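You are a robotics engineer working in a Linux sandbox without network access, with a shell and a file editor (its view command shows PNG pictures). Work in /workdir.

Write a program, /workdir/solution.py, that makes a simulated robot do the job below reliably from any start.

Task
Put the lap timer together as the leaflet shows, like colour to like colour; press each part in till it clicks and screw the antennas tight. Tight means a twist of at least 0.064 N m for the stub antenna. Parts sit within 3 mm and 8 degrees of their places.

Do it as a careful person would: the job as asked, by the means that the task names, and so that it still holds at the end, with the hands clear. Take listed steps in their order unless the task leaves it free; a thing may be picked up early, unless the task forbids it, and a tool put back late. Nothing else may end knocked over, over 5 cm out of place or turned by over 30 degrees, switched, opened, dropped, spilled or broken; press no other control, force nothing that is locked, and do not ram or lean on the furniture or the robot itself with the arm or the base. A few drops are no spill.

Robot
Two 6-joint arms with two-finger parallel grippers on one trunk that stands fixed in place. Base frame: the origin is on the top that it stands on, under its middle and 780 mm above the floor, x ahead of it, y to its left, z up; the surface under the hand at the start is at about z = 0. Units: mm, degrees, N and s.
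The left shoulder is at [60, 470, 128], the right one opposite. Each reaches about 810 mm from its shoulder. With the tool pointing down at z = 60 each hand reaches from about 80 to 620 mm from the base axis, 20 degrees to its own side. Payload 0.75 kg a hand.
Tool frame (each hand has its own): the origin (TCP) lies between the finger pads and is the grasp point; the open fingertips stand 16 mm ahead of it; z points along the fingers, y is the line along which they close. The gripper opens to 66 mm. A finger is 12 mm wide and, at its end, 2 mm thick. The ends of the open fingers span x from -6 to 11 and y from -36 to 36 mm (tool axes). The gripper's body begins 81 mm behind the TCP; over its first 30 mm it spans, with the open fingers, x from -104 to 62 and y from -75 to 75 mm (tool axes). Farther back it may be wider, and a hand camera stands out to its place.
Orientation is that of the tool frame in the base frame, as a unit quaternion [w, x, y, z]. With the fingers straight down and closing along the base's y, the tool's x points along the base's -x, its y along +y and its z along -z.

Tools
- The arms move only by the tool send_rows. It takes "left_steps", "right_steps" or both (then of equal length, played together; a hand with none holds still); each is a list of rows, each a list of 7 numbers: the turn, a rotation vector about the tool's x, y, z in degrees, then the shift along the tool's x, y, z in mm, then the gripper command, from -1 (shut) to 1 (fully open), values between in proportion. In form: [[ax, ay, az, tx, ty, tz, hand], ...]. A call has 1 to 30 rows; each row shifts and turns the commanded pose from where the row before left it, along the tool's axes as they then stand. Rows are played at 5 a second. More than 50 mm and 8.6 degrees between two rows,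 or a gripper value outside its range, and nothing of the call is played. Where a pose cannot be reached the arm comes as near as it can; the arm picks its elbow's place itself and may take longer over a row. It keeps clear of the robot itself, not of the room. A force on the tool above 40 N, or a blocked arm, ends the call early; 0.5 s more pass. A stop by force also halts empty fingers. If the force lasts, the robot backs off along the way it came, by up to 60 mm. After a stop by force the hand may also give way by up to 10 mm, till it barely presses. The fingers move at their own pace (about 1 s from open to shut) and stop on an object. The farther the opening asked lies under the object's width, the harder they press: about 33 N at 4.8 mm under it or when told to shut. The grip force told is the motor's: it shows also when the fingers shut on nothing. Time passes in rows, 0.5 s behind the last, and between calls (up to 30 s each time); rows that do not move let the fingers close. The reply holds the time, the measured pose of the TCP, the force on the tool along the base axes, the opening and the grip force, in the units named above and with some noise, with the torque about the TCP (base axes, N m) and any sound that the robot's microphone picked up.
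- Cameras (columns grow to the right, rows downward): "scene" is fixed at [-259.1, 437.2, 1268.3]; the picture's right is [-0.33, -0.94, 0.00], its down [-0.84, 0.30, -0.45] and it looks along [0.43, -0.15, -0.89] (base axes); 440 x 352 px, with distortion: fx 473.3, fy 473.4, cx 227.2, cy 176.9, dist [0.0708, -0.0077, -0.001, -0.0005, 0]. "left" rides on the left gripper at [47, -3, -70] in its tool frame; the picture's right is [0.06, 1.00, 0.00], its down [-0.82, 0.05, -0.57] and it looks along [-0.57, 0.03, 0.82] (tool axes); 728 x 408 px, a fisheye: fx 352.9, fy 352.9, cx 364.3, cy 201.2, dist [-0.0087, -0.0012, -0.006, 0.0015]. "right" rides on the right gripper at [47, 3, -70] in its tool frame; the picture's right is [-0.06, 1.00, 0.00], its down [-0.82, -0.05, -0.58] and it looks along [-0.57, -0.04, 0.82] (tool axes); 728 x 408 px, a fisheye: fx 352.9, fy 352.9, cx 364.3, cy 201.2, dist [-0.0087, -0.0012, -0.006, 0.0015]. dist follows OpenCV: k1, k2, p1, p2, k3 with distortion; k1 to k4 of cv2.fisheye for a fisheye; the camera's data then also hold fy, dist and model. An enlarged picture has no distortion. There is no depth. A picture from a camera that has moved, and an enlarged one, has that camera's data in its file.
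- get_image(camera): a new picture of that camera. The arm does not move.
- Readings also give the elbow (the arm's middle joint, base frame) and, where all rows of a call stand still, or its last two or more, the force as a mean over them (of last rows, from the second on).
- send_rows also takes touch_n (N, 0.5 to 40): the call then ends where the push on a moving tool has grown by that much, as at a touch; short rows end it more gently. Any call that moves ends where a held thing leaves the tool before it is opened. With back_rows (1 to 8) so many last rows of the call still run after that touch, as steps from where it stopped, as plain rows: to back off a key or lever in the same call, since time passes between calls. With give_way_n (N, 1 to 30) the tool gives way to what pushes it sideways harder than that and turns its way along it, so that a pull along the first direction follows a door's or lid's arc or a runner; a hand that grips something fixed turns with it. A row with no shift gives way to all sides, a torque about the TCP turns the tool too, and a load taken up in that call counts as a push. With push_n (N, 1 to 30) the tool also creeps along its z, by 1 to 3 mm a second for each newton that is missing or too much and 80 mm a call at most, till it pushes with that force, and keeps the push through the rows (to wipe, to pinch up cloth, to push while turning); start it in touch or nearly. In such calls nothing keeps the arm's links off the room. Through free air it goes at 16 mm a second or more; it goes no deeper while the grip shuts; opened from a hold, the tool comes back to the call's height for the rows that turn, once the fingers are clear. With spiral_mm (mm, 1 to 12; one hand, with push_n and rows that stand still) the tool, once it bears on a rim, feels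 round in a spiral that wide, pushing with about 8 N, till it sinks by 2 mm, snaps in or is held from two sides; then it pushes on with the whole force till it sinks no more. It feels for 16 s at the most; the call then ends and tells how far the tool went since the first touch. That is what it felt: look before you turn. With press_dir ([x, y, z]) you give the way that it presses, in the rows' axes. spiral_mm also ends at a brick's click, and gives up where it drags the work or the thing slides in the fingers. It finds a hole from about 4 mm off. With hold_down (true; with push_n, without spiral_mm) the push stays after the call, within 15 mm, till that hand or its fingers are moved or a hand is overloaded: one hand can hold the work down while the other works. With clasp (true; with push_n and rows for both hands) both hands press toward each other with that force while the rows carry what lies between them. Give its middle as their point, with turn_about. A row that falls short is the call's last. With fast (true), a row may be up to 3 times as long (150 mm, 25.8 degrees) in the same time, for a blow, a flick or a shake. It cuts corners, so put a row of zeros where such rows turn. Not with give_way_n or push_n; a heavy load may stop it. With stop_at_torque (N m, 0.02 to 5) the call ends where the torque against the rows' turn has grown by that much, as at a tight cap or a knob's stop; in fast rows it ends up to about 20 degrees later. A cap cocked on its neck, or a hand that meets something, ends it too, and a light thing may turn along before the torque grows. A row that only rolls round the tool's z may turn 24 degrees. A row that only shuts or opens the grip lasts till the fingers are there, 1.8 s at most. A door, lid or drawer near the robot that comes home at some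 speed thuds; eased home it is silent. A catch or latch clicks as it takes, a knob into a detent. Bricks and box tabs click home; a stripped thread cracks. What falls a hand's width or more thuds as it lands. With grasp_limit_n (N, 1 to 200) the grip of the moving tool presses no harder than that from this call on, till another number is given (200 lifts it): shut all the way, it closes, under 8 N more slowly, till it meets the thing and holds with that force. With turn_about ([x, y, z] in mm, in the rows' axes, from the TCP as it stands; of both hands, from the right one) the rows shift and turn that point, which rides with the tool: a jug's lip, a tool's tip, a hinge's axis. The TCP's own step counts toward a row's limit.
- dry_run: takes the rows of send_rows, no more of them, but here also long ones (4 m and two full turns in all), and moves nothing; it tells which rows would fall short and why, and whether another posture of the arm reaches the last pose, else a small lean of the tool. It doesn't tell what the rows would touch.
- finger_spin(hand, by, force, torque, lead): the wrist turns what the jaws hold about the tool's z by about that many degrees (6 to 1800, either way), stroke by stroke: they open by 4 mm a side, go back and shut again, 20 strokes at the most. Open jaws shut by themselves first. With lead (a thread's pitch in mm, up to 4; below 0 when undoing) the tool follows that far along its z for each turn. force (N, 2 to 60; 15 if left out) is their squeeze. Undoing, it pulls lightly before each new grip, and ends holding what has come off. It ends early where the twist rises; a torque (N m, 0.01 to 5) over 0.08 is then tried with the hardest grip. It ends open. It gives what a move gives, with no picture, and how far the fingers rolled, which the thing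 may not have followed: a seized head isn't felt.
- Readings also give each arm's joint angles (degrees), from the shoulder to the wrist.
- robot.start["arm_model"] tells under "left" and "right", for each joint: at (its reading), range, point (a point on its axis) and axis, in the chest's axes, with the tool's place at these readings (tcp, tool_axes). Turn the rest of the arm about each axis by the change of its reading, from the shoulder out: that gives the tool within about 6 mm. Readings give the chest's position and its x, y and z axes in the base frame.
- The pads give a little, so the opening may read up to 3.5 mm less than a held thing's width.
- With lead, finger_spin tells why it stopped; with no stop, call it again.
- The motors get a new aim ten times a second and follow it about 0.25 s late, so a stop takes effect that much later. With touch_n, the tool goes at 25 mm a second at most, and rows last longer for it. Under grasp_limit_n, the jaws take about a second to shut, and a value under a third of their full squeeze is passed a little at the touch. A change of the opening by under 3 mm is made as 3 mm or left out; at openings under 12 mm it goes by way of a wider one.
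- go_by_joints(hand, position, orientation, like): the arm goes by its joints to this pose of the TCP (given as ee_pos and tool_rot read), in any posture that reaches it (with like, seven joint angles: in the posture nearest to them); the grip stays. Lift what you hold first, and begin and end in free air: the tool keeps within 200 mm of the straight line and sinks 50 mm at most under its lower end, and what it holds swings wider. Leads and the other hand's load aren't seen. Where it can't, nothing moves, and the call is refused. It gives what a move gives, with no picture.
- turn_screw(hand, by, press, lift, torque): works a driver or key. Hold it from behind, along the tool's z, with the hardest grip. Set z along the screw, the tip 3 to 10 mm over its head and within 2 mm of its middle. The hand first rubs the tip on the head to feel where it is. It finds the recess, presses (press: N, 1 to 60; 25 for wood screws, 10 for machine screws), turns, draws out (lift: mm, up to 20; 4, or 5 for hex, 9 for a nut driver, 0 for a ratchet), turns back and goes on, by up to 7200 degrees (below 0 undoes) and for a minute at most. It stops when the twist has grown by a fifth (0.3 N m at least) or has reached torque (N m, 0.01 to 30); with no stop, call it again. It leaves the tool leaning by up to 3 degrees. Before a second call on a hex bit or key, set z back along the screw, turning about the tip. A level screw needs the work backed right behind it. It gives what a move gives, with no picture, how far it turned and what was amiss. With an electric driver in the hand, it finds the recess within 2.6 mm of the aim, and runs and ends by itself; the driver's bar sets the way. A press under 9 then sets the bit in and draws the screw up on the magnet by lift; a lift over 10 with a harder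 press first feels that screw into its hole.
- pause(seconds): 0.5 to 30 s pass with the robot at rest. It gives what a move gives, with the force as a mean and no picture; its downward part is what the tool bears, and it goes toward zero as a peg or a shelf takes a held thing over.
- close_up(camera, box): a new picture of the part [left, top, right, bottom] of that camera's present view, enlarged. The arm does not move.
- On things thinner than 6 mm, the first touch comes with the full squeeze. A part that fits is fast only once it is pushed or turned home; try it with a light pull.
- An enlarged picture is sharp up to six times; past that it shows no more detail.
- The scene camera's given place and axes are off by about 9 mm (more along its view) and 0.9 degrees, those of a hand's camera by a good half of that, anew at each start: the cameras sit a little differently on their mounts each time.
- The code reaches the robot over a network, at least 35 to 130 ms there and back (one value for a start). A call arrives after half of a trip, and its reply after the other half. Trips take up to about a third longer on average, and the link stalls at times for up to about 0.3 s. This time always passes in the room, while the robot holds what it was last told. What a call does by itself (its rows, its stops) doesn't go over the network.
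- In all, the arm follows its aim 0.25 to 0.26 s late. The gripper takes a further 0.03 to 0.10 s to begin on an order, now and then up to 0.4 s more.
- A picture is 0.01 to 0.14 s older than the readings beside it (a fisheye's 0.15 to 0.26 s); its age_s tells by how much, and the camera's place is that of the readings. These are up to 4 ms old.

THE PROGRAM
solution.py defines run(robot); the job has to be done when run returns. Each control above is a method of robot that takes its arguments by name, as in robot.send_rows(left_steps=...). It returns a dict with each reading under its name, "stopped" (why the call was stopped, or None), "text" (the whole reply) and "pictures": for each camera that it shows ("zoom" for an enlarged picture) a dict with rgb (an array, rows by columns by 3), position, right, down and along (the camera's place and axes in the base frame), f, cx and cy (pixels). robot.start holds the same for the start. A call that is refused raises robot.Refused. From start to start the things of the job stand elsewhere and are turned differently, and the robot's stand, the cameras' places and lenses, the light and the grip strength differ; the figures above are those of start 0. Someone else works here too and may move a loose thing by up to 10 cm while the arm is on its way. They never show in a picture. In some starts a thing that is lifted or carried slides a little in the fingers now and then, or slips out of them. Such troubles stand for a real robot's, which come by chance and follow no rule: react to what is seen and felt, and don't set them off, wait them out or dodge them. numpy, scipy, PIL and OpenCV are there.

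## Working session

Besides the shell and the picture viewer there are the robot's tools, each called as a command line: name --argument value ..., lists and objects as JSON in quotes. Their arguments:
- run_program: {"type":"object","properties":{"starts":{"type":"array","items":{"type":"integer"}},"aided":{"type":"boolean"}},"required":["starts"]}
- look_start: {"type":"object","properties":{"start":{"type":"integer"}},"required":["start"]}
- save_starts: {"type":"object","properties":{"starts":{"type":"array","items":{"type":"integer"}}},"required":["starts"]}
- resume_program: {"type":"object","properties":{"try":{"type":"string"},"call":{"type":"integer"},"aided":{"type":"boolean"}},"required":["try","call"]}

Start 0 reads:
time: 0.0
left_ee_pos: [333.4, 387.5, 256.2]
left_tool_rot: [-0.006, 0.001, 1.0, 0.003]
left_force: [0.3, 0.3, 0.0]
left_torque: [-0.04, -0.03, -0.02]
left_width: 66.0
left_gripper_force: 0.1
left_joint angles: [16.9, -13.2, 0.0, 99.0, -0.1, 95.1, 16.7]
left_elbow: [50.0, 473.0, 434.1]
right_ee_pos: [288.7, -12.2, 212.6]
right_tool_rot: [-0.004, -0.002, 1.0, -0.007]
right_force: [-0.1, -0.1, 0.0]
right_torque: [0.0, 0.0, 0.01]
right_width: 66.0
right_gripper_force: 0.0
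right_joint angles: [63.4, 36.3, 0.0, 38.7, 0.1, 106.0, 63.2]
right_elbow: [160.8, -267.9, 335.1]
chest position: [-0.0, -0.0, 128.0]
chest axes: [[1.0, -0.0002, 0.0], [0.0002, 1.0, 0.0], [0.0, 0.0, 1.0]]
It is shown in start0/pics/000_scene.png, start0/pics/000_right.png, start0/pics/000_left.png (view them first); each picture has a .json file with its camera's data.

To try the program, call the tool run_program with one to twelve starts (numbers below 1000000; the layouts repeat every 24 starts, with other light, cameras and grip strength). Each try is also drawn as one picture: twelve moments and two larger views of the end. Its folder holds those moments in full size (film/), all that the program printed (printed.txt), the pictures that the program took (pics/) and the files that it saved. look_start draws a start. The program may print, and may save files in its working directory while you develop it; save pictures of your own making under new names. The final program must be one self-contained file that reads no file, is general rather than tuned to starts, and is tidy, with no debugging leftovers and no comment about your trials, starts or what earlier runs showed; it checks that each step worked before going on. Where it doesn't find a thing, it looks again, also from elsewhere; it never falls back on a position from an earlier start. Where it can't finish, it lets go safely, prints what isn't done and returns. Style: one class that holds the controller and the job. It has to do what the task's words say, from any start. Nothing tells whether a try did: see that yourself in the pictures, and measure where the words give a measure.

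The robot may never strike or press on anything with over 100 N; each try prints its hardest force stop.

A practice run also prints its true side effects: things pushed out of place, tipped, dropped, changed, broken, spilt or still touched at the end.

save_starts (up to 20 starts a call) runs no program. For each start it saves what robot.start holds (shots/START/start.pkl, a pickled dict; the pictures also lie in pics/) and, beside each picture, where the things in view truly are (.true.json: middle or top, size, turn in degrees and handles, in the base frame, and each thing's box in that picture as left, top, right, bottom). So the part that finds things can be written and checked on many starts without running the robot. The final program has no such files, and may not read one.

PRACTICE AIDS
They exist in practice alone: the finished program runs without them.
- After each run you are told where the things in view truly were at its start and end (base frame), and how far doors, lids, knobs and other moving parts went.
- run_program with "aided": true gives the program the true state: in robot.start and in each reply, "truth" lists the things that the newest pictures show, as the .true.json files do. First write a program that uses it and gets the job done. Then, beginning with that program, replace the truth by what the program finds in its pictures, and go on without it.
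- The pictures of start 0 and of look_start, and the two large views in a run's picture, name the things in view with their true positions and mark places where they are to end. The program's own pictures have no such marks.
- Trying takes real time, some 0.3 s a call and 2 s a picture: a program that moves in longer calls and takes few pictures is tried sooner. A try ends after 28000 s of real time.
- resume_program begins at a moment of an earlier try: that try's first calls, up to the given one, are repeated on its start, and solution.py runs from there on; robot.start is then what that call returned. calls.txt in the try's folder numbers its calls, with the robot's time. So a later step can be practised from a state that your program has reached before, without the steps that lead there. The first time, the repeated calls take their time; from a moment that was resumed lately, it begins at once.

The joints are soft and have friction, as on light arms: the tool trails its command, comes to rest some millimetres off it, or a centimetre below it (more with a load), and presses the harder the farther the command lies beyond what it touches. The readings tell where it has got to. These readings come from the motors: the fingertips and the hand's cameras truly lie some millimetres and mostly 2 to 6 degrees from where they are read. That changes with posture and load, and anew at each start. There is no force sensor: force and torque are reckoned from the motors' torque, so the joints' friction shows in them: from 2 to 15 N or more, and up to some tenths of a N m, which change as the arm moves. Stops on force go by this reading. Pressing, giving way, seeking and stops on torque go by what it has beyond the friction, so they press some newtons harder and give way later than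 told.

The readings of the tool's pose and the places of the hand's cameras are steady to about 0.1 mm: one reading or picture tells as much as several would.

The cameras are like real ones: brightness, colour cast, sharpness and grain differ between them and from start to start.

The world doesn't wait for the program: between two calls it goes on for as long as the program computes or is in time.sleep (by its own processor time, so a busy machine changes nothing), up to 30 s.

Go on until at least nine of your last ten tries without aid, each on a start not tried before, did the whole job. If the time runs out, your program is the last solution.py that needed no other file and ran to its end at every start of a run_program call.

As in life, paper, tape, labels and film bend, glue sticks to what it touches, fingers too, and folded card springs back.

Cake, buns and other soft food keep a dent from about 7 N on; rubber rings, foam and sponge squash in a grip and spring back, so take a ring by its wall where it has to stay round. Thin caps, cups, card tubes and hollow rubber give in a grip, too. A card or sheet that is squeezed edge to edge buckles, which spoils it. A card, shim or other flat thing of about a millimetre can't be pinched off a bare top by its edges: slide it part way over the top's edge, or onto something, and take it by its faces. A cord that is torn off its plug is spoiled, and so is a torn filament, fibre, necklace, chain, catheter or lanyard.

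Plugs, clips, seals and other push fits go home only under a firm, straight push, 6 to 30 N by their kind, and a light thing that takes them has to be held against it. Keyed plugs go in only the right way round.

```bash
cd /workdir && ls -laR . | head -50 && cat start0/pics/*.json; nproc; free -g; python3 -V
```

```text
.:
total 16
drwxr-xr-x  4 agent agent 4096 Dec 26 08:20 .
drwxr-xr-x 22 root  root  4096 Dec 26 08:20 ..
drwxr-xr-x  2 agent agent 4096 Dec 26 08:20 pics
drwxr-xr-x  3 agent agent 4096 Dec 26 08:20 start0

./pics:
total 8
drwxr-xr-x 2 agent agent 4096 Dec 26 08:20 .
drwxr-xr-x 4 agent agent 4096 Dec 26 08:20 ..

./start0:
total 12
drwxr-xr-x 3 agent agent 4096 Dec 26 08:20 .
drwxr-xr-x 4 agent agent 4096 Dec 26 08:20 ..
drwxr-xr-x 2 agent agent 4096 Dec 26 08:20 pics

./start0/pics:
total 1024
drwxr-xr-x 2 agent agent   4096 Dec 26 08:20 .
drwxr-xr-x 3 agent agent   4096 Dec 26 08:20 ..
-rw-r--r-- 1 agent agent    272 Jan  1  1970 000_left.json
-rw-r--r-- 1 agent agent 398696 Jan  1  1970 000_left.png
-rw-r--r-- 1 agent agent    272 Jan  1  1970 000_right.json
-rw-r--r-- 1 agent agent 394773 Jan  1  1970 000_right.png
-rw-r--r-- 1 agent agent    276 Jan  1  1970 000_scene.json
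-rw-r--r-- 1 agent agent 227876 Jan  1  1970 000_scene.png
{"position": [286.3, 383.4, 326.7], "right": [-0.0569, 0.9983, 0.0083], "down": [0.8224, 0.0422, 0.5673], "along": [0.5659, 0.0391, -0.8236], "f": 352.9, "cx": 364.3, "cy": 201.2, "fy": 352.9, "dist": [-0.0087, -0.0012, -0.006, 0.0015], "model": "fisheye", "age_s": 0.178}{"position": [242.2, -9.0, 283.0], "right": [0.0568, 0.9983, -0.0133], "down": [0.8198, -0.039, 0.5712], "along": [0.5697, -0.0433, -0.8207], "f": 352.9, "cx": 364.3, "cy": 201.2, "fy": 352.9, "dist": [-0.0087, -0.0012, -0.006, 0.0015], "model": "fisheye", "age_s": 0.236}{"position": [-259.1, 437.2, 1268.3], "right": [-0.3315, -0.9435, 0.0], "down": [-0.8411, 0.2955, -0.453], "along": [0.4274, -0.1502, -0.8915], "f": 473.3, "cx": 227.2, "cy": 176.9, "fy": 473.4, "dist": [0.0708, -0.0077, -0.001, -0.0005, 0], "model": "radial", "age_s": 0.106}2
               total        used        free      shared  buff/cache   available
Mem:               3           0           3           0           0           3
Swap:              0           0           0
Python 3.13.15
```

View /workdir/start0/pics/000_scene.png

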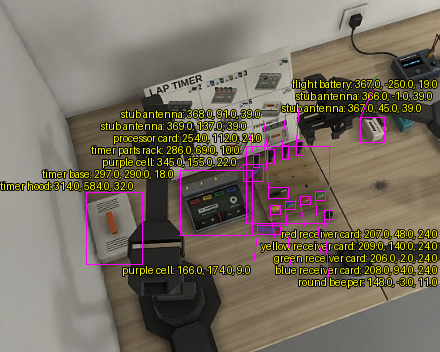

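View /workdir/start0/pics/000_right.png

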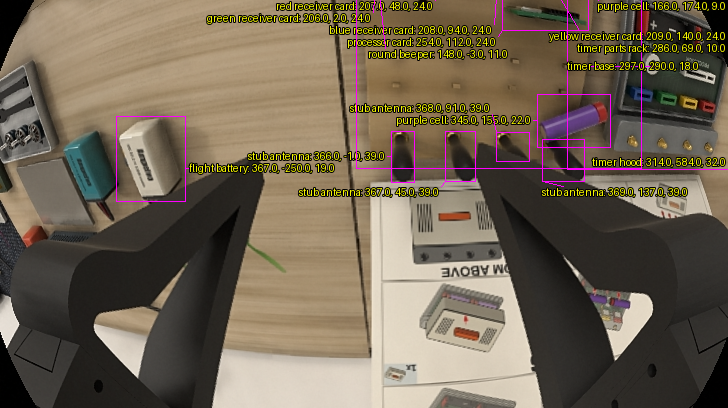

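View /workdir/start0/pics/000_left.png

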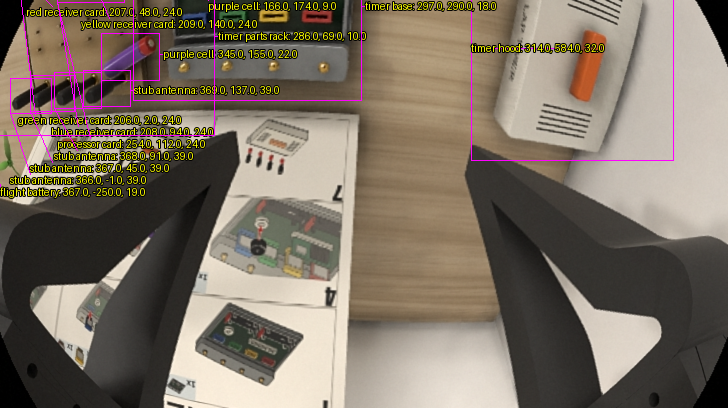

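save_starts --starts '[0,1,2,3,4,5,6,7,8,9,10,11]'

```text
shots/0: start.pkl, pics/000_scene.true.json, pics/000_right.true.json, pics/000_left.true.json
shots/1: start.pkl, pics/000_scene.true.json, pics/000_right.true.json, pics/000_left.true.json
shots/2: start.pkl, pics/000_scene.true.json, pics/000_right.true.json, pics/000_left.true.json
shots/3: start.pkl, pics/000_scene.true.json, pics/000_right.true.json, pics/000_left.true.json
shots/4: start.pkl, pics/000_scene.true.json, pics/000_right.true.json, pics/000_left.true.json
shots/5: start.pkl, pics/000_scene.true.json, pics/000_right.true.json, pics/000_left.true.json
shots/6: start.pkl, pics/000_scene.true.json, pics/000_right.true.json, pics/000_left.true.json
shots/7: start.pkl, pics/000_scene.true.json, pics/000_right.true.json, pics/000_left.true.json
shots/8: start.pkl, pics/000_scene.true.json, pics/000_right.true.json, pics/000_left.true.json
shots/9: start.pkl, pics/000_scene.true.json, pics/000_right.true.json, pics/000_left.true.json
shots/10: start.pkl, pics/000_scene.true.json, pics/000_right.true.json, pics/000_left.true.json
shots/11: start.pkl, pics/000_scene.true.json, pics/000_right.true.json, pics/000_left.true.json
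```

look_start --start 1

```text
time: 0.0
left_ee_pos: [315.2, 274.8, 252.2]
left_tool_rot: [-0.004, 0.001, 1.0, 0.004]
left_force: [0.1, 0.3, -0.6]
left_torque: [0.01, 0.0, 0.02]
left_width: 66.0
left_gripper_force: 0.0
left_joint angles: [37.5, -6.7, 0.0, 93.0, 0.0, 94.3, 37.3]
left_elbow: [79.0, 454.9, 433.0]
right_ee_pos: [395.6, -470.5, 203.1]
right_tool_rot: [-0.007, 0.0, 1.0, -0.002]
right_force: [0.0, 0.4, 0.4]
right_torque: [0.01, 0.04, 0.01]
right_width: 66.0
right_gripper_force: 0.1
right_joint angles: [0.0, -3.7, 0.0, 99.2, -0.2, 85.4, 0.0]
right_elbow: [100.0, -470.1, 431.3]
chest position: [0.1, -0.0, 128.0]
chest axes: [[1.0, 0.0, 0.0], [0.0, 1.0, 0.0], [0.0, 0.0, 1.0]]
pictures: runs/002_start1/pics/000_scene.png, runs/002_start1/pics/000_right.png, runs/002_start1/pics/000_left.png
```

```bash
cd /workdir && cat shots/0/pics/000_scene.true.json; echo; ls shots/0/pics; python3 -c "
import pickle
d=pickle.load(open('shots/0/start.pkl','rb'))
for k,v in d.items():
    if k=='pictures':
        for c,p in v.items(): print(c,{a:(b if a!='rgb' else b.shape) for a,b in p.items()})
    else: print(k,v)
"; pip list 2>/dev/null
```

```text
{"time_s": 0.0, "things": [{"name": "red receiver card", "centre": [207.0, 48.0, 24.0], "size": [26.0, 9.0, 39.0], "yaw": -91.0, "tilt": 0, "foot_top_z": [5.0, 44.0], "box": [300, 196, 310, 204]}, {"name": "yellow receiver card", "centre": [209.0, 140.0, 24.0], "size": [26.0, 9.0, 39.0], "yaw": -91.0, "tilt": 0, "foot_top_z": [5.0, 44.0], "box": [270, 205, 280, 214]}, {"name": "green receiver card", "centre": [206.0, 2.0, 24.0], "size": [26.0, 9.0, 39.0], "yaw": -91.0, "tilt": 0, "foot_top_z": [5.0, 44.0], "box": [315, 191, 325, 200]}, {"name": "blue receiver card", "centre": [208.0, 94.0, 24.0], "size": [26.0, 9.0, 39.0],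 "yaw": -91.0, "tilt": 0, "foot_top_z": [5.0, 44.0], "box": [285, 201, 295, 209]}, {"name": "processor card", "centre": [254.0, 112.0, 24.0], "size": [58.0, 9.0, 38.0], "yaw": -91.0, "tilt": 0, "foot_top_z": [5.0, 43.0], "box": [268, 187, 288, 198]}, {"name": "round beeper", "centre": [148.0, -3.0, 11.0], "size": [22.0, 22.0, 22.0], "yaw": 21.0, "tilt": 0, "foot_top_z": [0.0, 22.0], "box": [324, 210, 333, 219]}, {"name": "purple cell", "centre": [345.0, 155.0, 22.0], "size": [65.0, 18.0, 18.0], "yaw": 111.0, "tilt": 90, "foot_top_z": [13.0, 31.0], "box": [243, 164, 263, 181]}, {"name": "purple cell", "centre": [166.0, 174.0, 9.0], "size": [65.0, 18.0, 18.0], "yaw": -117.0, "tilt": 0, "foot_top_z": [0.0, 18.0], "box": [257, 225, 280, 234]}, {"name": "timer hood", "centre": [314.0, 584.0, 32.0], "size": [172.0, 114.0, 64.0], "yaw": 0.0, "tilt": 0, "foot_top_z": [0.0, 64.0], "box": [86, 192, 142, 264]}, {"name": "stub antenna", "centre": [369.0, 137.0, 39.0], "size": [16.0, 16.0, 70.0], "yaw": -91.0, "tilt": 0, "foot_top_z": [4.0, 74.0], "box": [253, 154, 259, 167]}, {"name": "stub antenna", "centre": [368.0, 91.0, 39.0], "size": [16.0, 16.0, 70.0], "yaw": -91.0, "tilt": 0, "foot_top_z": [4.0, 74.0], "box": [267, 149, 274, 163]}, {"name": "stub antenna", "centre": [367.0, 45.0, 39.0], "size": [16.0, 16.0, 70.0], "yaw": -91.0, "tilt": 0, "foot_top_z": [4.0, 74.0], "box": [282, 145, 288, 159]}, {"name": "stub antenna", "centre": [366.0, -1.0, 39.0], "size": [16.0, 16.0, 70.0], "yaw": -91.0, "tilt": 0, "foot_top_z": [4.0, 74.0], "box": [296, 141, 303, 155]}, {"name": "timer parts rack", "centre": [286.0, 69.0, 10.0], "size": [190.0, 203.0, 19.0], "yaw": -91.0, "tilt": 0, "foot_top_z": [0.0, 19.0], "box": [246, 146, 329, 223]}, {"name": "timer base", "centre": [297.0, 290.0, 18.0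], "size": [172.0, 150.0, 36.0], "yaw": -90.0, "tilt": 0, "foot_top_z": [0.0, 36.0], "box": [180, 170, 252, 235]}, {"name": "flight battery", "centre": [367.0, -250.0, 19.0], "size": [36.0, 76.0, 38.0], "yaw": -90.0, "tilt": 0, "foot_top_z": [0.0, 38.0], "box": [360, 117, 384, 142]}]}
000_left.json
000_left.png
000_left.true.json
000_right.json
000_right.png
000_right.true.json
000_scene.json
000_scene.png
000_scene.true.json
stopped None
text time: 0.0
left_ee_pos: [333.4, 387.5, 256.2]
left_tool_rot: [-0.006, 0.001, 1.0, 0.003]
left_force: [0.3, 0.3, 0.0]
left_torque: [-0.04, -0.03, -0.02]
left_width: 66.0
left_gripper_force: 0.1
left_joint angles: [16.9, -13.2, 0.0, 99.0, -0.1, 95.1, 16.7]
left_elbow: [50.0, 473.0, 434.1]
right_ee_pos: [288.7, -12.2, 212.6]
right_tool_rot: [-0.004, -0.002, 1.0, -0.007]
right_force: [-0.1, -0.1, 0.0]
right_torque: [0.0, 0.0, 0.01]
right_width: 66.0
right_gripper_force: 0.0
right_joint angles: [63.4, 36.3, 0.0, 38.7, 0.1, 106.0, 63.2]
right_elbow: [160.8, -267.9, 335.1]
chest position: [-0.0, -0.0, 128.0]
chest axes: [[1.0, -0.0002, 0.0], [0.0002, 1.0, 0.0], [0.0, 0.0, 1.0]]
time 0.0
left_ee_pos [333.4, 387.5, 256.2]
left_tool_rot [-0.006, 0.001, 1.0, 0.003]
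left_force [0.3, 0.3, 0.0]
left_torque [-0.04, -0.03, -0.02]
left_width 66.0
left_gripper_force 0.1
left_joint angles [16.9, -13.2, 0.0, 99.0, -0.1, 95.1, 16.7]
left_elbow [50.0, 473.0, 434.1]
right_ee_pos [288.7, -12.2, 212.6]
right_tool_rot [-0.004, -0.002, 1.0, -0.007]
right_force [-0.1, -0.1, 0.0]
right_torque [0.0, 0.0, 0.01]
right_width 66.0
right_gripper_force 0.0
right_joint angles [63.4, 36.3, 0.0, 38.7, 0.1, 106.0, 63.2]
right_elbow [160.8, -267.9, 335.1]
chest position [-0.0, -0.0, 128.0]
chest axes [[1.0, -0.0002, 0.0], [0.0002, 1.0, 0.0], [0.0, 0.0, 1.0]]
scene {'position': array([-259.1,  437.2, 1268.3]), 'right': array([-0.3315, -0.9435,  0.    ]), 'down': array([-0.8411,  0.2955, -0.453 ]), 'along': array([ 0.4274, -0.1502, -0.8915]), 'f': 473.3, 'cx': 227.2, 'cy': 176.9, 'fy': 473.4, 'dist': array([ 0.0708, -0.0077, -0.001 , -0.0005,  0.    ]), 'model': 'radial', 'age_s': 0.106, 'rgb': (352, 440, 3)}
right {'position': array([242.2,  -9. , 283. ]), 'right': array([ 0.0568,  0.9983, -0.0133]), 'down': array([ 0.8198, -0.039 ,  0.5712]), 'along': array([ 0.5697, -0.0433, -0.8207]), 'f': 352.9, 'cx': 364.3, 'cy': 201.2, 'fy': 352.9, 'dist': array([-0.0087, -0.0012, -0.006 ,  0.0015]), 'model': 'fisheye', 'age_s': 0.236, 'rgb': (408, 728, 3)}
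left {'position': array([286.3, 383.4, 326.7]), 'right': array([-0.0569,  0.9983,  0.0083]), 'down': array([0.8224, 0.0422, 0.5673]), 'along': array([ 0.5659,  0.0391, -0.8236]), 'f': 352.9, 'cx': 364.3, 'cy': 201.2, 'fy': 352.9, 'dist': array([-0.0087, -0.0012, -0.006 ,  0.0015]), 'model': 'fisheye', 'age_s': 0.178, 'rgb': (408, 728, 3)}
arm_model {'left': {'at': [16.88, -13.23, 0.0, 98.98, -0.11, 95.09, 16.7], 'range': [[-175.0, 175.0], [-104.0, 70.0], [0.0, 0.0], [2.0, 178.0], [-175.0, 175.0], [-105.0, 126.0], [-175.0, 175.0]], 'point': [[60.0, 470.0, -48.0], [60.0, 470.0, 0.0], [60.0, 470.0, 0.0], [49.8, 473.1, 305.7], [240.6, 415.2, 320.5], [336.1, 386.2, 327.9], [334.7, 386.9, 223.2]], 'axis': [[0.0, 0.0, -1.0], [0.2904, 0.9569, 0.0], [0.0, 0.0, 0.0], [0.2904, 0.9569, 0.0], [-0.9543, 0.2896, -0.0741], [0.2903, 0.9569, 0.0019], [0.0135, -0.0061, 0.9999]], 'slides': [False, False, False, False, False, False, False], 'tcp': [333.5, 387.4, 128.2], 'tool_axes': [[-0.9999, 0.0021, 0.0127], [0.0022, 1.0, 0.006], [-0.0127, 0.0061, -0.9999]]}, 'right': {'at': [63.43, 36.29, 0.0, 38.7, 0.1, 105.99, 63.23], 'range': [[-175.0, 175.0], [-104.0, 70.0], [0.0, 0.0], [2.0, 178.0], [-175.0, 175.0], [-105.0, 126.0], [-175.0, 175.0]], 'point': [[60.0, -470.0, -48.0], [60.0, -470.0, 0.0], [60.0, -470.0, 0.0], [160.9, -268.3, 206.6], [247.3, -95.5, 258.4], [290.5, -9.1, 284.3], [289.5, -10.6, 179.6]], 'axis': [[0.0, 0.0, 1.0], [-0.8944, 0.4472, 0.0], [0.0, 0.0, 0.0], [-0.8944, 0.4472, 0.0], [0.432, 0.8639, 0.2591], [-0.8946, 0.4468, 0.0017], [-0.0092, -0.0145, -0.9999]], 'slides': [False, False, False, False, False, False, False], 'tcp': [288.7, -12.0, 84.6], 'tool_axes': [[-1.0, -0.0032, 0.0084], [-0.0033, 0.9999, -0.0145], [-0.0084, -0.0145, -0.9999]]}}
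```

save_starts --starts '[12,13,14,15,16,17,18,19,20,21,22,23]'

```text
shots/12: start.pkl, pics/000_scene.true.json, pics/000_right.true.json, pics/000_left.true.json
shots/13: start.pkl, pics/000_scene.true.json, pics/000_right.true.json, pics/000_left.true.json
shots/14: start.pkl, pics/000_scene.true.json, pics/000_right.true.json, pics/000_left.true.json
shots/15: start.pkl, pics/000_scene.true.json, pics/000_right.true.json, pics/000_left.true.json
shots/16: start.pkl, pics/000_scene.true.json, pics/000_right.true.json, pics/000_left.true.json
shots/17: start.pkl, pics/000_scene.true.json, pics/000_right.true.json, pics/000_left.true.json
shots/18: start.pkl, pics/000_scene.true.json, pics/000_right.true.json, pics/000_left.true.json
shots/19: start.pkl, pics/000_scene.true.json, pics/000_right.true.json, pics/000_left.true.json
shots/20: start.pkl, pics/000_scene.true.json, pics/000_right.true.json, pics/000_left.true.json
shots/21: start.pkl, pics/000_scene.true.json, pics/000_right.true.json, pics/000_left.true.json
shots/22: start.pkl, pics/000_scene.true.json, pics/000_right.true.json, pics/000_left.true.json
shots/23: start.pkl, pics/000_scene.true.json, pics/000_right.true.json, pics/000_left.true.json
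```

```bash
cd /workdir && mkdir -p v && cat > t_list.py <<'E'
import json,pickle,numpy as np,cv2
for s in range(24):
    d=pickle.load(open(f'shots/{s}/start.pkl','rb'))
    T={}
    for c in ['scene','left','right']:
        for t in json.load(open(f'shots/{s}/pics/000_{c}.true.json'))['things']:
            T[(t['name'],tuple(t['centre']))]=t
    print('==',s,d['left_ee_pos'],d['right_ee_pos'],d['pictures']['scene']['position'],d['chest position'])
    for k,t in T.items():
        if 'receiver' in t['name'] or 'antenna' in t['name']: continue
        print('   ',t['name'],t['centre'],t['size'],t['yaw'],t['tilt'],t['foot_top_z'])
ims=[cv2.cvtColor(pickle.load(open(f'shots/{s}/start.pkl','rb'))['pictures']['scene']['rgb'],cv2.COLOR_RGB2BGR) for s in range(24)]
for k in range(2):
    cv2.imwrite(f'v/scenes{k}.png',np.vstack([np.hstack(ims[k*12+r*4:k*12+r*4+4]) for r in range(3)]))
E
python3 t_list.py
```

```text
== 0 [333.4, 387.5, 256.2] [288.7, -12.2, 212.6] [-259.1  437.2 1268.3] [-0.0, -0.0, 128.0]
    processor card [254.0, 112.0, 24.0] [58.0, 9.0, 38.0] -91.0 0 [5.0, 43.0]
    round beeper [148.0, -3.0, 11.0] [22.0, 22.0, 22.0] 21.0 0 [0.0, 22.0]
    purple cell [345.0, 155.0, 22.0] [65.0, 18.0, 18.0] 111.0 90 [13.0, 31.0]
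    purple cell [166.0, 174.0, 9.0] [65.0, 18.0, 18.0] -117.0 0 [0.0, 18.0]
    timer hood [314.0, 584.0, 32.0] [172.0, 114.0, 64.0] 0.0 0 [0.0, 64.0]
    timer parts rack [286.0, 69.0, 10.0] [190.0, 203.0, 19.0] -91.0 0 [0.0, 19.0]
    timer base [297.0, 290.0, 18.0] [172.0, 150.0, 36.0] -90.0 0 [0.0, 36.0]
    flight battery [367.0, -250.0, 19.0] [36.0, 76.0, 38.0] -90.0 0 [0.0, 38.0]
== 1 [315.2, 274.8, 252.2] [395.6, -470.5, 203.1] [ -21.   261.9 1148.6] [0.1, -0.0, 128.0]
    processor card [205.0, 128.0, 24.0] [58.0, 9.0, 38.0] -92.0 0 [5.0, 43.0]
    round beeper [158.0, -29.0, 11.0] [22.0, 22.0, 22.0] -13.0 0 [0.0, 22.0]
    purple cell [446.0, 24.0, 9.0] [65.0, 18.0, 18.0] -39.0 0 [0.0, 18.0]
    purple cell [263.0, 94.0, 22.0] [65.0, 18.0, 18.0] -169.0 0 [13.0, 31.0]
    timer hood [249.0, 506.0, 32.0] [172.0, 114.0, 64.0] -93.0 0 [0.0, 64.0]Traceback (most recent call last):
  File "/workdir/t_list.py", line 11, in <module>
    print('   ',t['name'],t['centre'],t['size'],t['yaw'],t['tilt'],t['foot_top_z'])
                                      ~^^^^^^^^
KeyError: 'size'
```

View /workdir/v/scenes0.png

```text
The path /workdir/v/scenes0.png does not exist. Please provide a valid path.
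```

View /workdir/v/scenes1.png

```text
The path /workdir/v/scenes1.png does not exist. Please provide a valid path.
```

```bash
cd /workdir && cat > t_list.py <<'E'
import json,pickle,numpy as np,cv2
ab={'processor card':'P','round beeper':'beep','purple cell':'cell','timer hood':'hood','timer parts rack':'rack','timer base':'base'}
others=set()
for s in range(24):
    d=pickle.load(open(f'shots/{s}/start.pkl','rb'))
    T={}
    for c in ['scene','left','right']:
        for t in json.load(open(f'shots/{s}/pics/000_{c}.true.json'))['things']:
            T[(t['name'],tuple(t.get('centre',[])))]=t
    o=[]
    for k,t in sorted(T.items()):
        if 'receiver' in t['name'] or 'stub antenna' in t['name'] or 'processor' in t['name']: continue
        if t['name'] not in ab: others.add(t['name']); continue
        o.append('%s %s %d'%(ab[t['name']],','.join(str(int(v)) for v in t['centre']),t['yaw']))
    print(s,'|'.join(o), len([1 for k in T if 'receiver' in k[0]]),len([1 for k in T if 'stub' in k[0]]))
print(others)
ims=[cv2.cvtColor(pickle.load(open(f'shots/{s}/start.pkl','rb'))['pictures']['scene']['rgb'],cv2.COLOR_RGB2BGR) for s in range(24)]
for k in range(2):
    cv2.imwrite(f'v/scenes{k}.png',np.vstack([np.hstack(ims[k*12+r*4:k*12+r*4+4]) for r in range(3)]))
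E
python3 t_list.py
```

```text
0 cell 166,174,9 -117|cell 345,155,22 111|beep 148,-3,11 21|base 297,290,18 -90|hood 314,584,32 0|rack 286,69,10 -91 4 4
1 cell 263,94,22 -169|cell 446,24,9 -39|beep 158,-29,11 -13|hood 249,506,32 -93 4 4
2 cell 281,25,22 -96|cell 428,7,9 -37|beep 228,28,16 -96|base 297,290,18 -90|hood 272,541,32 7|rack 264,75,10 -96 4 4
3 cell 149,311,9 -76|cell 436,25,9 46|beep 173,225,11 -142|base 297,290,18 -90|hood 327,485,32 -167|rack 272,65,10 -90 4 4
4 cell 399,49,9 -88|cell 441,-27,9 -79|beep 96,246,11 -158|base 297,290,18 -90|hood 308,504,32 24|rack 272,65,10 -90 4 4
5 cell 199,160,9 62|cell 438,0,9 72|beep 222,279,11 138|base 347,290,18 -90|hood 285,488,32 145|rack 323,78,10 -94 4 4
6 cell 147,70,9 -113|cell 177,202,9 113|beep 249,186,11 -178|hood 232,498,32 94 4 4
7 cell 158,318,9 110|cell 397,136,9 -101|beep 422,69,11 -178|base 297,290,18 -90|hood 254,513,32 -79|rack 236,85,10 -94 4 4
8 cell 152,8,9 78|cell 186,178,9 -175|beep 240,15,16 -90|hood 332,549,32 82 4 4
9 cell 355,-36,9 1|cell 446,8,9 -175|beep 165,247,11 121|hood 307,544,32 -105|rack 284,71,10 -88 4 4
10 cell 163,259,9 156|cell 307,28,22 -96|beep 155,71,11 -9|hood 290,527,32 -117 4 4
11 cell 156,208,9 -58|cell 451,11,9 -57|beep 170,61,11 -95|base 297,290,18 -90|hood 313,517,32 -116|rack 301,87,10 -92 4 4
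12 cell 288,123,22 -97|cell 291,-35,18 -83|beep 493,49,11 167|hood 234,498,32 -96 4 4
13 cell 288,111,22 90|cell 401,63,9 -88|beep 150,-13,11 143|base 297,290,18 -90|hood 320,479,32 160|rack 289,76,10 -89 4 4
14 cell 154,185,9 179|cell 231,-44,18 93|beep 147,84,11 4|base 297,290,18 -90|hood 397,521,32 -114|rack 272,65,10 -90 4 4
15 cell 146,-28,9 -62|cell 414,26,9 84|beep 411,256,11 37|base 297,290,18 -90|hood 311,534,32 -15|rack 272,65,10 -90 4 4
16 cell 168,212,9 -167|cell 400,153,9 -101|beep 501,73,11 114|base 297,290,18 -90|hood 295,548,32 81|rack 260,81,10 -89 4 4
17 cell 270,138,22 -87|cell 410,0,9 -157|beep 240,15,16 -90|base 297,290,18 -90|hood 273,477,32 7|rack 272,65,10 -90 4 4
18 cell 149,267,9 40|cell 309,-53,9 174|beep 410,228,11 167|hood 298,511,32 -51 4 4
19 cell 194,119,9 -103|cell 459,167,9 98|beep 470,43,11 -174|base 347,290,18 -90|hood 355,489,32 148|rack 322,65,10 -90 4 4
20 cell 253,139,22 -89|cell 255,43,22 -89|beep 526,30,11 121|hood 317,504,32 -148 4 4
21 cell 156,94,9 -91|cell 442,24,9 -99|beep 154,234,11 70|hood 298,543,32 -76|rack 285,76,10 -87 4 4
22 cell 199,109,9 79|cell 335,413,9 -33|beep 564,86,11 -19|base 347,290,18 -90|hood 325,532,32 -179|rack 340,85,10 -92 4 4
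23 cell 266,23,22 -36|cell 402,139,9 79|beep 201,23,16 -86|hood 310,501,32 92 4 4
{"orange battery's plug", 'charger mode dial', 'anticlockwise spare propeller', 'flight battery', 'charging tile', 'timer leaflet', 'charger start key'}
```

View /workdir/v/scenes0.png

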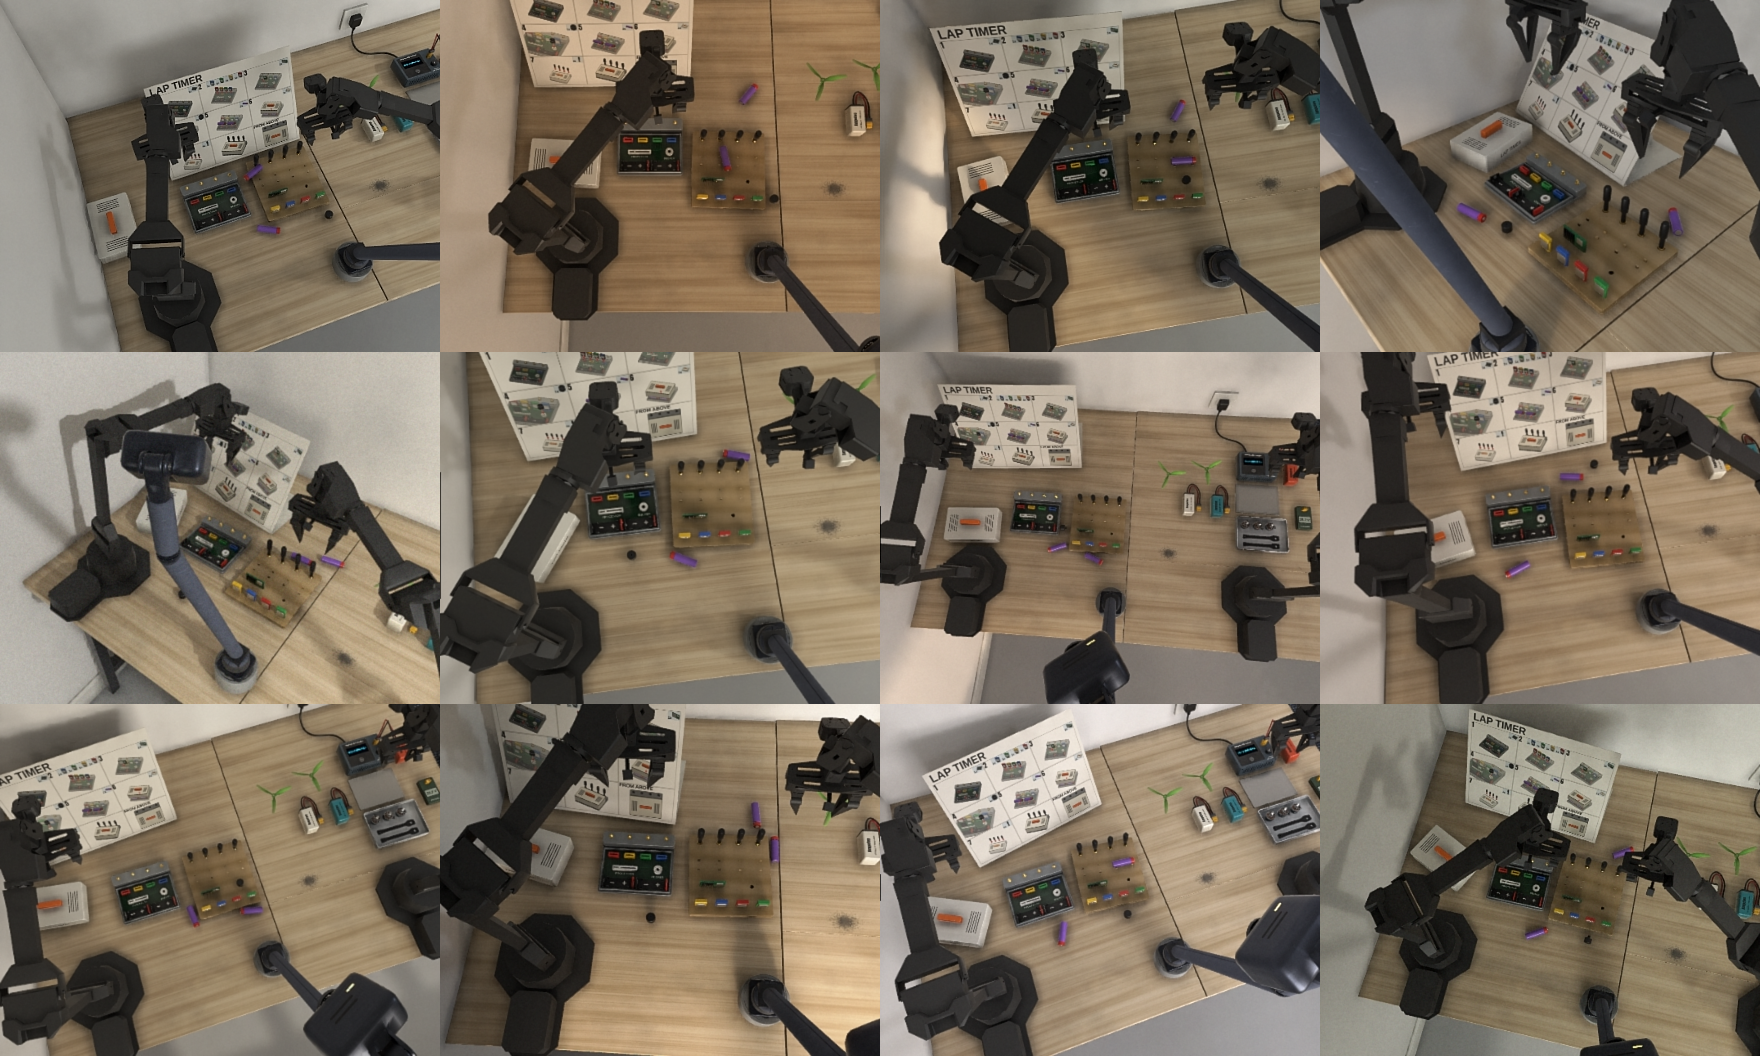

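View /workdir/v/scenes1.png

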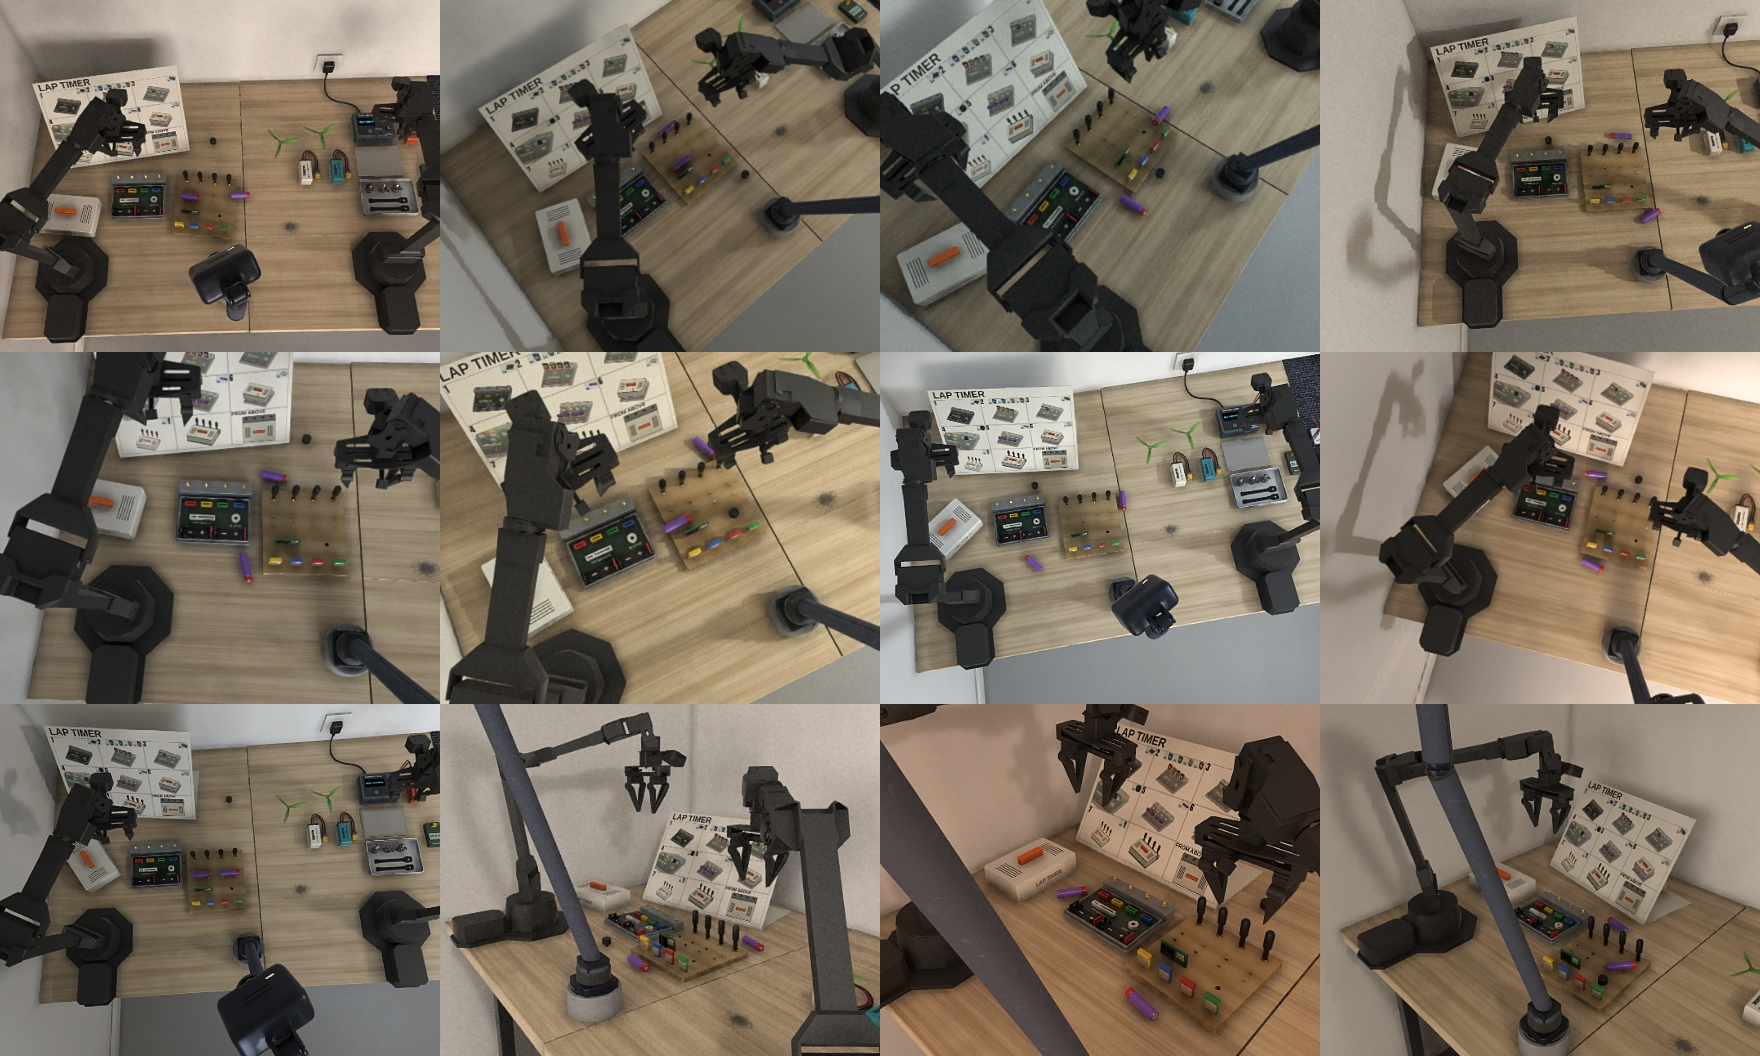

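```bash
cd /workdir && python3 - <<'E'
import json
seen=set()
for s in range(24):
    for c in ['scene','left','right']:
        for t in json.load(open(f'shots/{s}/pics/000_{c}.true.json'))['things']:
            if 'size' not in t or t['name']=='timer leaflet':
                if (t['name']) in seen and t['name']!='timer leaflet': continue
                seen.add(t['name']); print(s,c,t)
E
cat shots/1/pics/000_scene.true.json | head -c 3000
```

```text
1 scene {'name': 'charger start key', 'centre': [501.0, -473.0, 42.0], 'handles': [[501.0, -473.0, 44.0]], 'moves': 'slides', 'axis': [0.0, 0.0, -1.0], 'now': -0.0, 'shut_open': [0.0, 2.0]}
1 scene {'name': 'charger mode dial', 'centre': [509.0, -534.0, 49.0], 'handles': [[509.0, -534.0, 50.0]], 'moves': 'turns', 'axis': [0.0, 0.0, -1.0], 'pivot': [509.0, -534.0, 42.0], 'now': 0.0, 'shut_open': [0.0, 270.0]}
2 scene {'name': 'timer leaflet', 'centre': [529.0, 360.0, 133.0], 'size': [420.0, 193.0, 265.0], 'yaw': -93.0, 'tilt': 0, 'foot_top_z': [0.0, 265.0], 'box': [49, 9, 245, 137]}
2 left {'name': 'timer leaflet', 'centre': [529.0, 360.0, 133.0], 'size': [420.0, 193.0, 265.0], 'yaw': -93.0, 'tilt': 0, 'foot_top_z': [0.0, 265.0], 'box': [186, 151, 661, 466]}
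2 right {'name': 'timer leaflet', 'centre': [529.0, 360.0, 133.0], 'size': [420.0, 193.0, 265.0], 'yaw': -93.0, 'tilt': 0, 'foot_top_z': [0.0, 265.0], 'box': [537, 112, 754, 361]}
4 scene {'name': 'timer leaflet', 'centre': [557.0, 376.0, 133.0], 'size': [420.0, 193.0, 265.0], 'yaw': -97.0, 'tilt': 0, 'foot_top_z': [0.0, 265.0], 'box': [190, 60, 311, 183]}
4 left {'name': 'timer leaflet', 'centre': [557.0, 376.0, 133.0], 'size': [420.0, 193.0, 265.0], 'yaw': -97.0, 'tilt': 0, 'foot_top_z': [0.0, 265.0], 'box': [27, 80, 633, 485]}
4 right {'name': 'timer leaflet', 'centre': [557.0, 376.0, 133.0], 'size': [420.0, 193.0, 265.0], 'yaw': -97.0, 'tilt': 0, 'foot_top_z': [0.0, 265.0], 'box': [470, 212, 740, 526]}
5 scene {'name': 'timer leaflet', 'centre': [590.0, 302.0, 133.0], 'size': [420.0, 193.0, 265.0], 'yaw': -87.0, 'tilt': 0, 'foot_top_z': [0.0, 265.0], 'box': [37, -5, 257, 110]}
5 left {'name': 'timer leaflet', 'centre': [590.0, 302.0, 133.0], 'size': [420.0, 193.0, 265.0], 'yaw': -87.0, 'tilt': 0, 'foot_top_z': [0.0, 265.0], 'box': [108, 188, 658, 493]}
5 right {'name': 'timer leaflet', 'centre': [590.0, 302.0, 133.0], 'size': [420.0, 193.0, 265.0], 'yaw': -87.0, 'tilt': 0, 'foot_top_z': [0.0, 265.0], 'box': [436, 202, 749, 524]}
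14 scene {'name': 'timer leaflet', 'centre': [550.0, 186.0, 133.0], 'size': [420.0, 193.0, 265.0], 'yaw': -95.0, 'tilt': 0, 'foot_top_z': [0.0, 265.0], 'box': [-4, -8, 208, 188]}
14 left {'name': 'timer leaflet', 'centre': [550.0, 186.0, 133.0], 'size': [420.0, 193.0, 265.0], 'yaw': -95.0, 'tilt': 0, 'foot_top_z': [0.0, 265.0], 'box': [-24, 80, 354, 472]}
14 right {'name': 'timer leaflet', 'centre': [550.0, 186.0, 133.0], 'size': [420.0, 193.0, 265.0], 'yaw': -95.0, 'tilt': 0, 'foot_top_z': [0.0, 265.0], 'box': [367, 201, 748, 535]}
15 scene {'name': 'timer leaflet', 'centre': [578.0, 355.0, 133.0], 'size': [420.0, 193.0, 265.0], 'yaw': -79.0, 'tilt': 0, 'foot_top_z': [0.0, 265.0], 'box': [110, 15, 265, 138]}
15 left {'name': 'timer leaflet', 'centre': [578.0, 355.0, 133.0], 'size': [420.0, 193.0, 265.0], 'yaw': -79.0, 'tilt': 0, 'foot_top_z': [0.0, 265.0], 'box': [146, 139, 687, 497]}
15 right {'name': 'timer leaflet', 'centre': [578.0, 355.0, 133.0], 'size': [420.0, 193.0, 265.0], 'yaw': -79.0, 'tilt': 0, 'foot_top_z': [0.0, 265.0], 'box': [552, 144, 744, 422]}
16 scene {'name': 'timer leaflet', 'centre': [561.0, 336.0, 133.0], 'size': [420.0, 193.0, 265.0], 'yaw': -82.0, 'tilt': 0, 'foot_top_z': [0.0, 265.0], 'box': [92, -6, 294, 106]}
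16 left {'name': 'timer leaflet', 'centre': [561.0, 336.0, 133.0], 'size': [420.0, 193.0, 265.0], 'yaw': -82.0, 'tilt': 0, 'foot_top_z': [0.0, 265.0], 'box': [158, 122, 541, 390]}
16 right {'name': 'timer leaflet', 'centre': [561.0, 336.0, 133.0], 'size': [420.0, 193.0, 265.0], 'yaw': -82.0, 'tilt': 0, 'foot_top_z': [0.0, 265.0], 'box': [441, 204, 725, 528]}
22 scene {'name': 'timer leaflet', 'centre': [595.0, 366.0, 133.0], 'size': [420.0, 193.0, 265.0], 'yaw': -91.0, 'tilt': 0, 'foot_top_z': [0.0, 265.0], 'box': [195, 18, 384, 206]}
22 left {'name': 'timer leaflet', 'centre': [595.0, 366.0, 133.0], 'size': [420.0, 193.0, 265.0], 'yaw': -91.0, 'tilt': 0, 'foot_top_z': [0.0, 265.0], 'box': [109, 186, 585, 471]}
22 right {'name': 'timer leaflet', 'centre': [595.0, 366.0, 133.0], 'size': [420.0, 193.0, 265.0], 'yaw': -91.0, 'tilt': 0, 'foot_top_z': [0.0, 265.0], 'box': [456, 228, 693, 510]}
{"time_s": 0.0, "things": [{"name": "red receiver card", "centre": [158.0, 64.0, 24.0], "size": [26.0, 9.0, 39.0], "yaw": -92.0, "tilt": 0, "foot_top_z": [5.0, 44.0], "box": [292, 196, 305, 201]}, {"name": "yellow receiver card", "centre": [160.0, 156.0, 24.0], "size": [26.0, 9.0, 39.0], "yaw": -92.0, "tilt": 0, "foot_top_z": [5.0, 44.0], "box": [257, 194, 268, 200]}, {"name": "green receiver card", "centre": [156.0, 18.0, 24.0], "size": [26.0, 9.0, 39.0], "yaw": -92.0, "tilt": 0, "foot_top_z": [5.0, 44.0], "box": [310, 196, 323, 201]}, {"name": "blue receiver card", "centre": [159.0, 110.0, 24.0], "size": [26.0, 9.0, 39.0], "yaw": -92.0, "tilt": 0, "foot_top_z": [5.0, 44.0], "box": [274, 195, 286, 201]}, {"name": "processor card", "centre": [205.0, 128.0, 24.0], "size": [58.0, 9.0, 38.0], "yaw": -92.0, "tilt": 0, "foot_top_z": [5.0, 43.0], "box": [261, 177, 285, 183]}, {"name": "round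 beeper", "centre": [158.0, -29.0, 11.0], "size": [22.0, 22.0, 22.0], "yaw": -13.0, "tilt": 0, "foot_top_z": [0.0, 22.0], "box": [329, 194, 339, 204]}, {"name": "purple cell", "centre": [446.0, 24.0, 9.0], "size": [65.0, 18.0, 18.0], "yaw": -39.0, "tilt": 0, "foot_top_z": [0.0, 18.0], "box": [298, 83, 318, 105]}, {"name": "purple cell", "centre": [263.0, 94.0, 22.0], "size": [65.0, 18.0, 18.0], "yaw": -169.0, "tilt": 0, "foot_top_z": [13.0, 31.0], "box": [279, 146, 292, 171]}, {"name": "timer hood", "centre": [249.0, 506.0, 32.0], "size": [172.0, 114.0, 64.0], "yaw": -93.0, "tilt": 0, "foot_top_z": [0.0, 64.0], "box": [87, 138, 162, 188]}, {"name": "stub antenna", "centre": [320.0, 152.0, 39.0], "size": [16.0, 16.0, 70.0], "yaw": -92.0, "tilt": 0, "foot_top_z": [4.0, 74.0], "box": [260, 129, 267, 141]}, {"name": "stub antenna", "centre": [319.0, 106.0, 39.0], "size": [16.0, 16.0, 70.0], "yaw": -92.0, "tilt": 0, "foot_top_z": [4.0, 74.0], "box": [277, 129, 285, 142]}, {"name": "stub antenna", "centre": [318.0, 60.0, 39.0], "size": [16.0, 16.0, 70.0], "yaw": -92.0, "tilt": 0, "foot_top_z": [4.0, 74.0], "box": [294, 129, 304, 142]}, {"name": "stub antenna", "centre": [316.0, 14.0, 39.0], "size": [16.0, 16.0, 70.0], "yaw": -92.0, "tilt": 0, "foot_top_z": [4.0, 74.0], "box": [311, 130, 322, 143]}, {"name": "charger start key", "centre": [501.0, -473.0, 42.0], "handles": [[501.0, -473.0, 44.0]], "moves": "slides", "axis": [0.0, 0.0, -1.0], "now": -0.0, "shut_open": [0.0, 2.0]}, {"name": "charger mode dial", "centre": [509.0, -534.0, 49.0], "handles": [[509.0, -534.0, 50.0]], "moves": "turns", "axis": [0.0, 0.0, -1.0], "pivot": [509.0, -534.0, 42.0], "now": 0.0, "shut_open": [0.0, 270.0]}, {"name": "charging tile", "centre": [409.0, -498.0, 3.0], "size": [150.0, 110.0, 6.0], "yaw":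 -90.0, "tilt": 0, "foot_top_z": [0.0, 6.0]}]}
```

```bash
cd /workdir && cat > solution.py <<'E'
import numpy as np, cv2
def run(robot):
    def z(cam,box,name):
        r=robot.close_up(camera=cam,box=box)
        p=r['pictures']['zoom']
        print(name,{k:(v if k!='rgb' else v.shape) for k,v in p.items()}, r['time'] if 'time' in r else None, list(r.keys()))
        cv2.imwrite(name+'.png',p['rgb'][...,::-1])
    z('scene',[80,-0,300,120],'leaf')
    z('scene',[170,120,260,200],'base')
    z('scene',[250,125,350,230],'rack')
    print(robot.get_image(camera='left')['text'])
E
```

```text
(no output)
```

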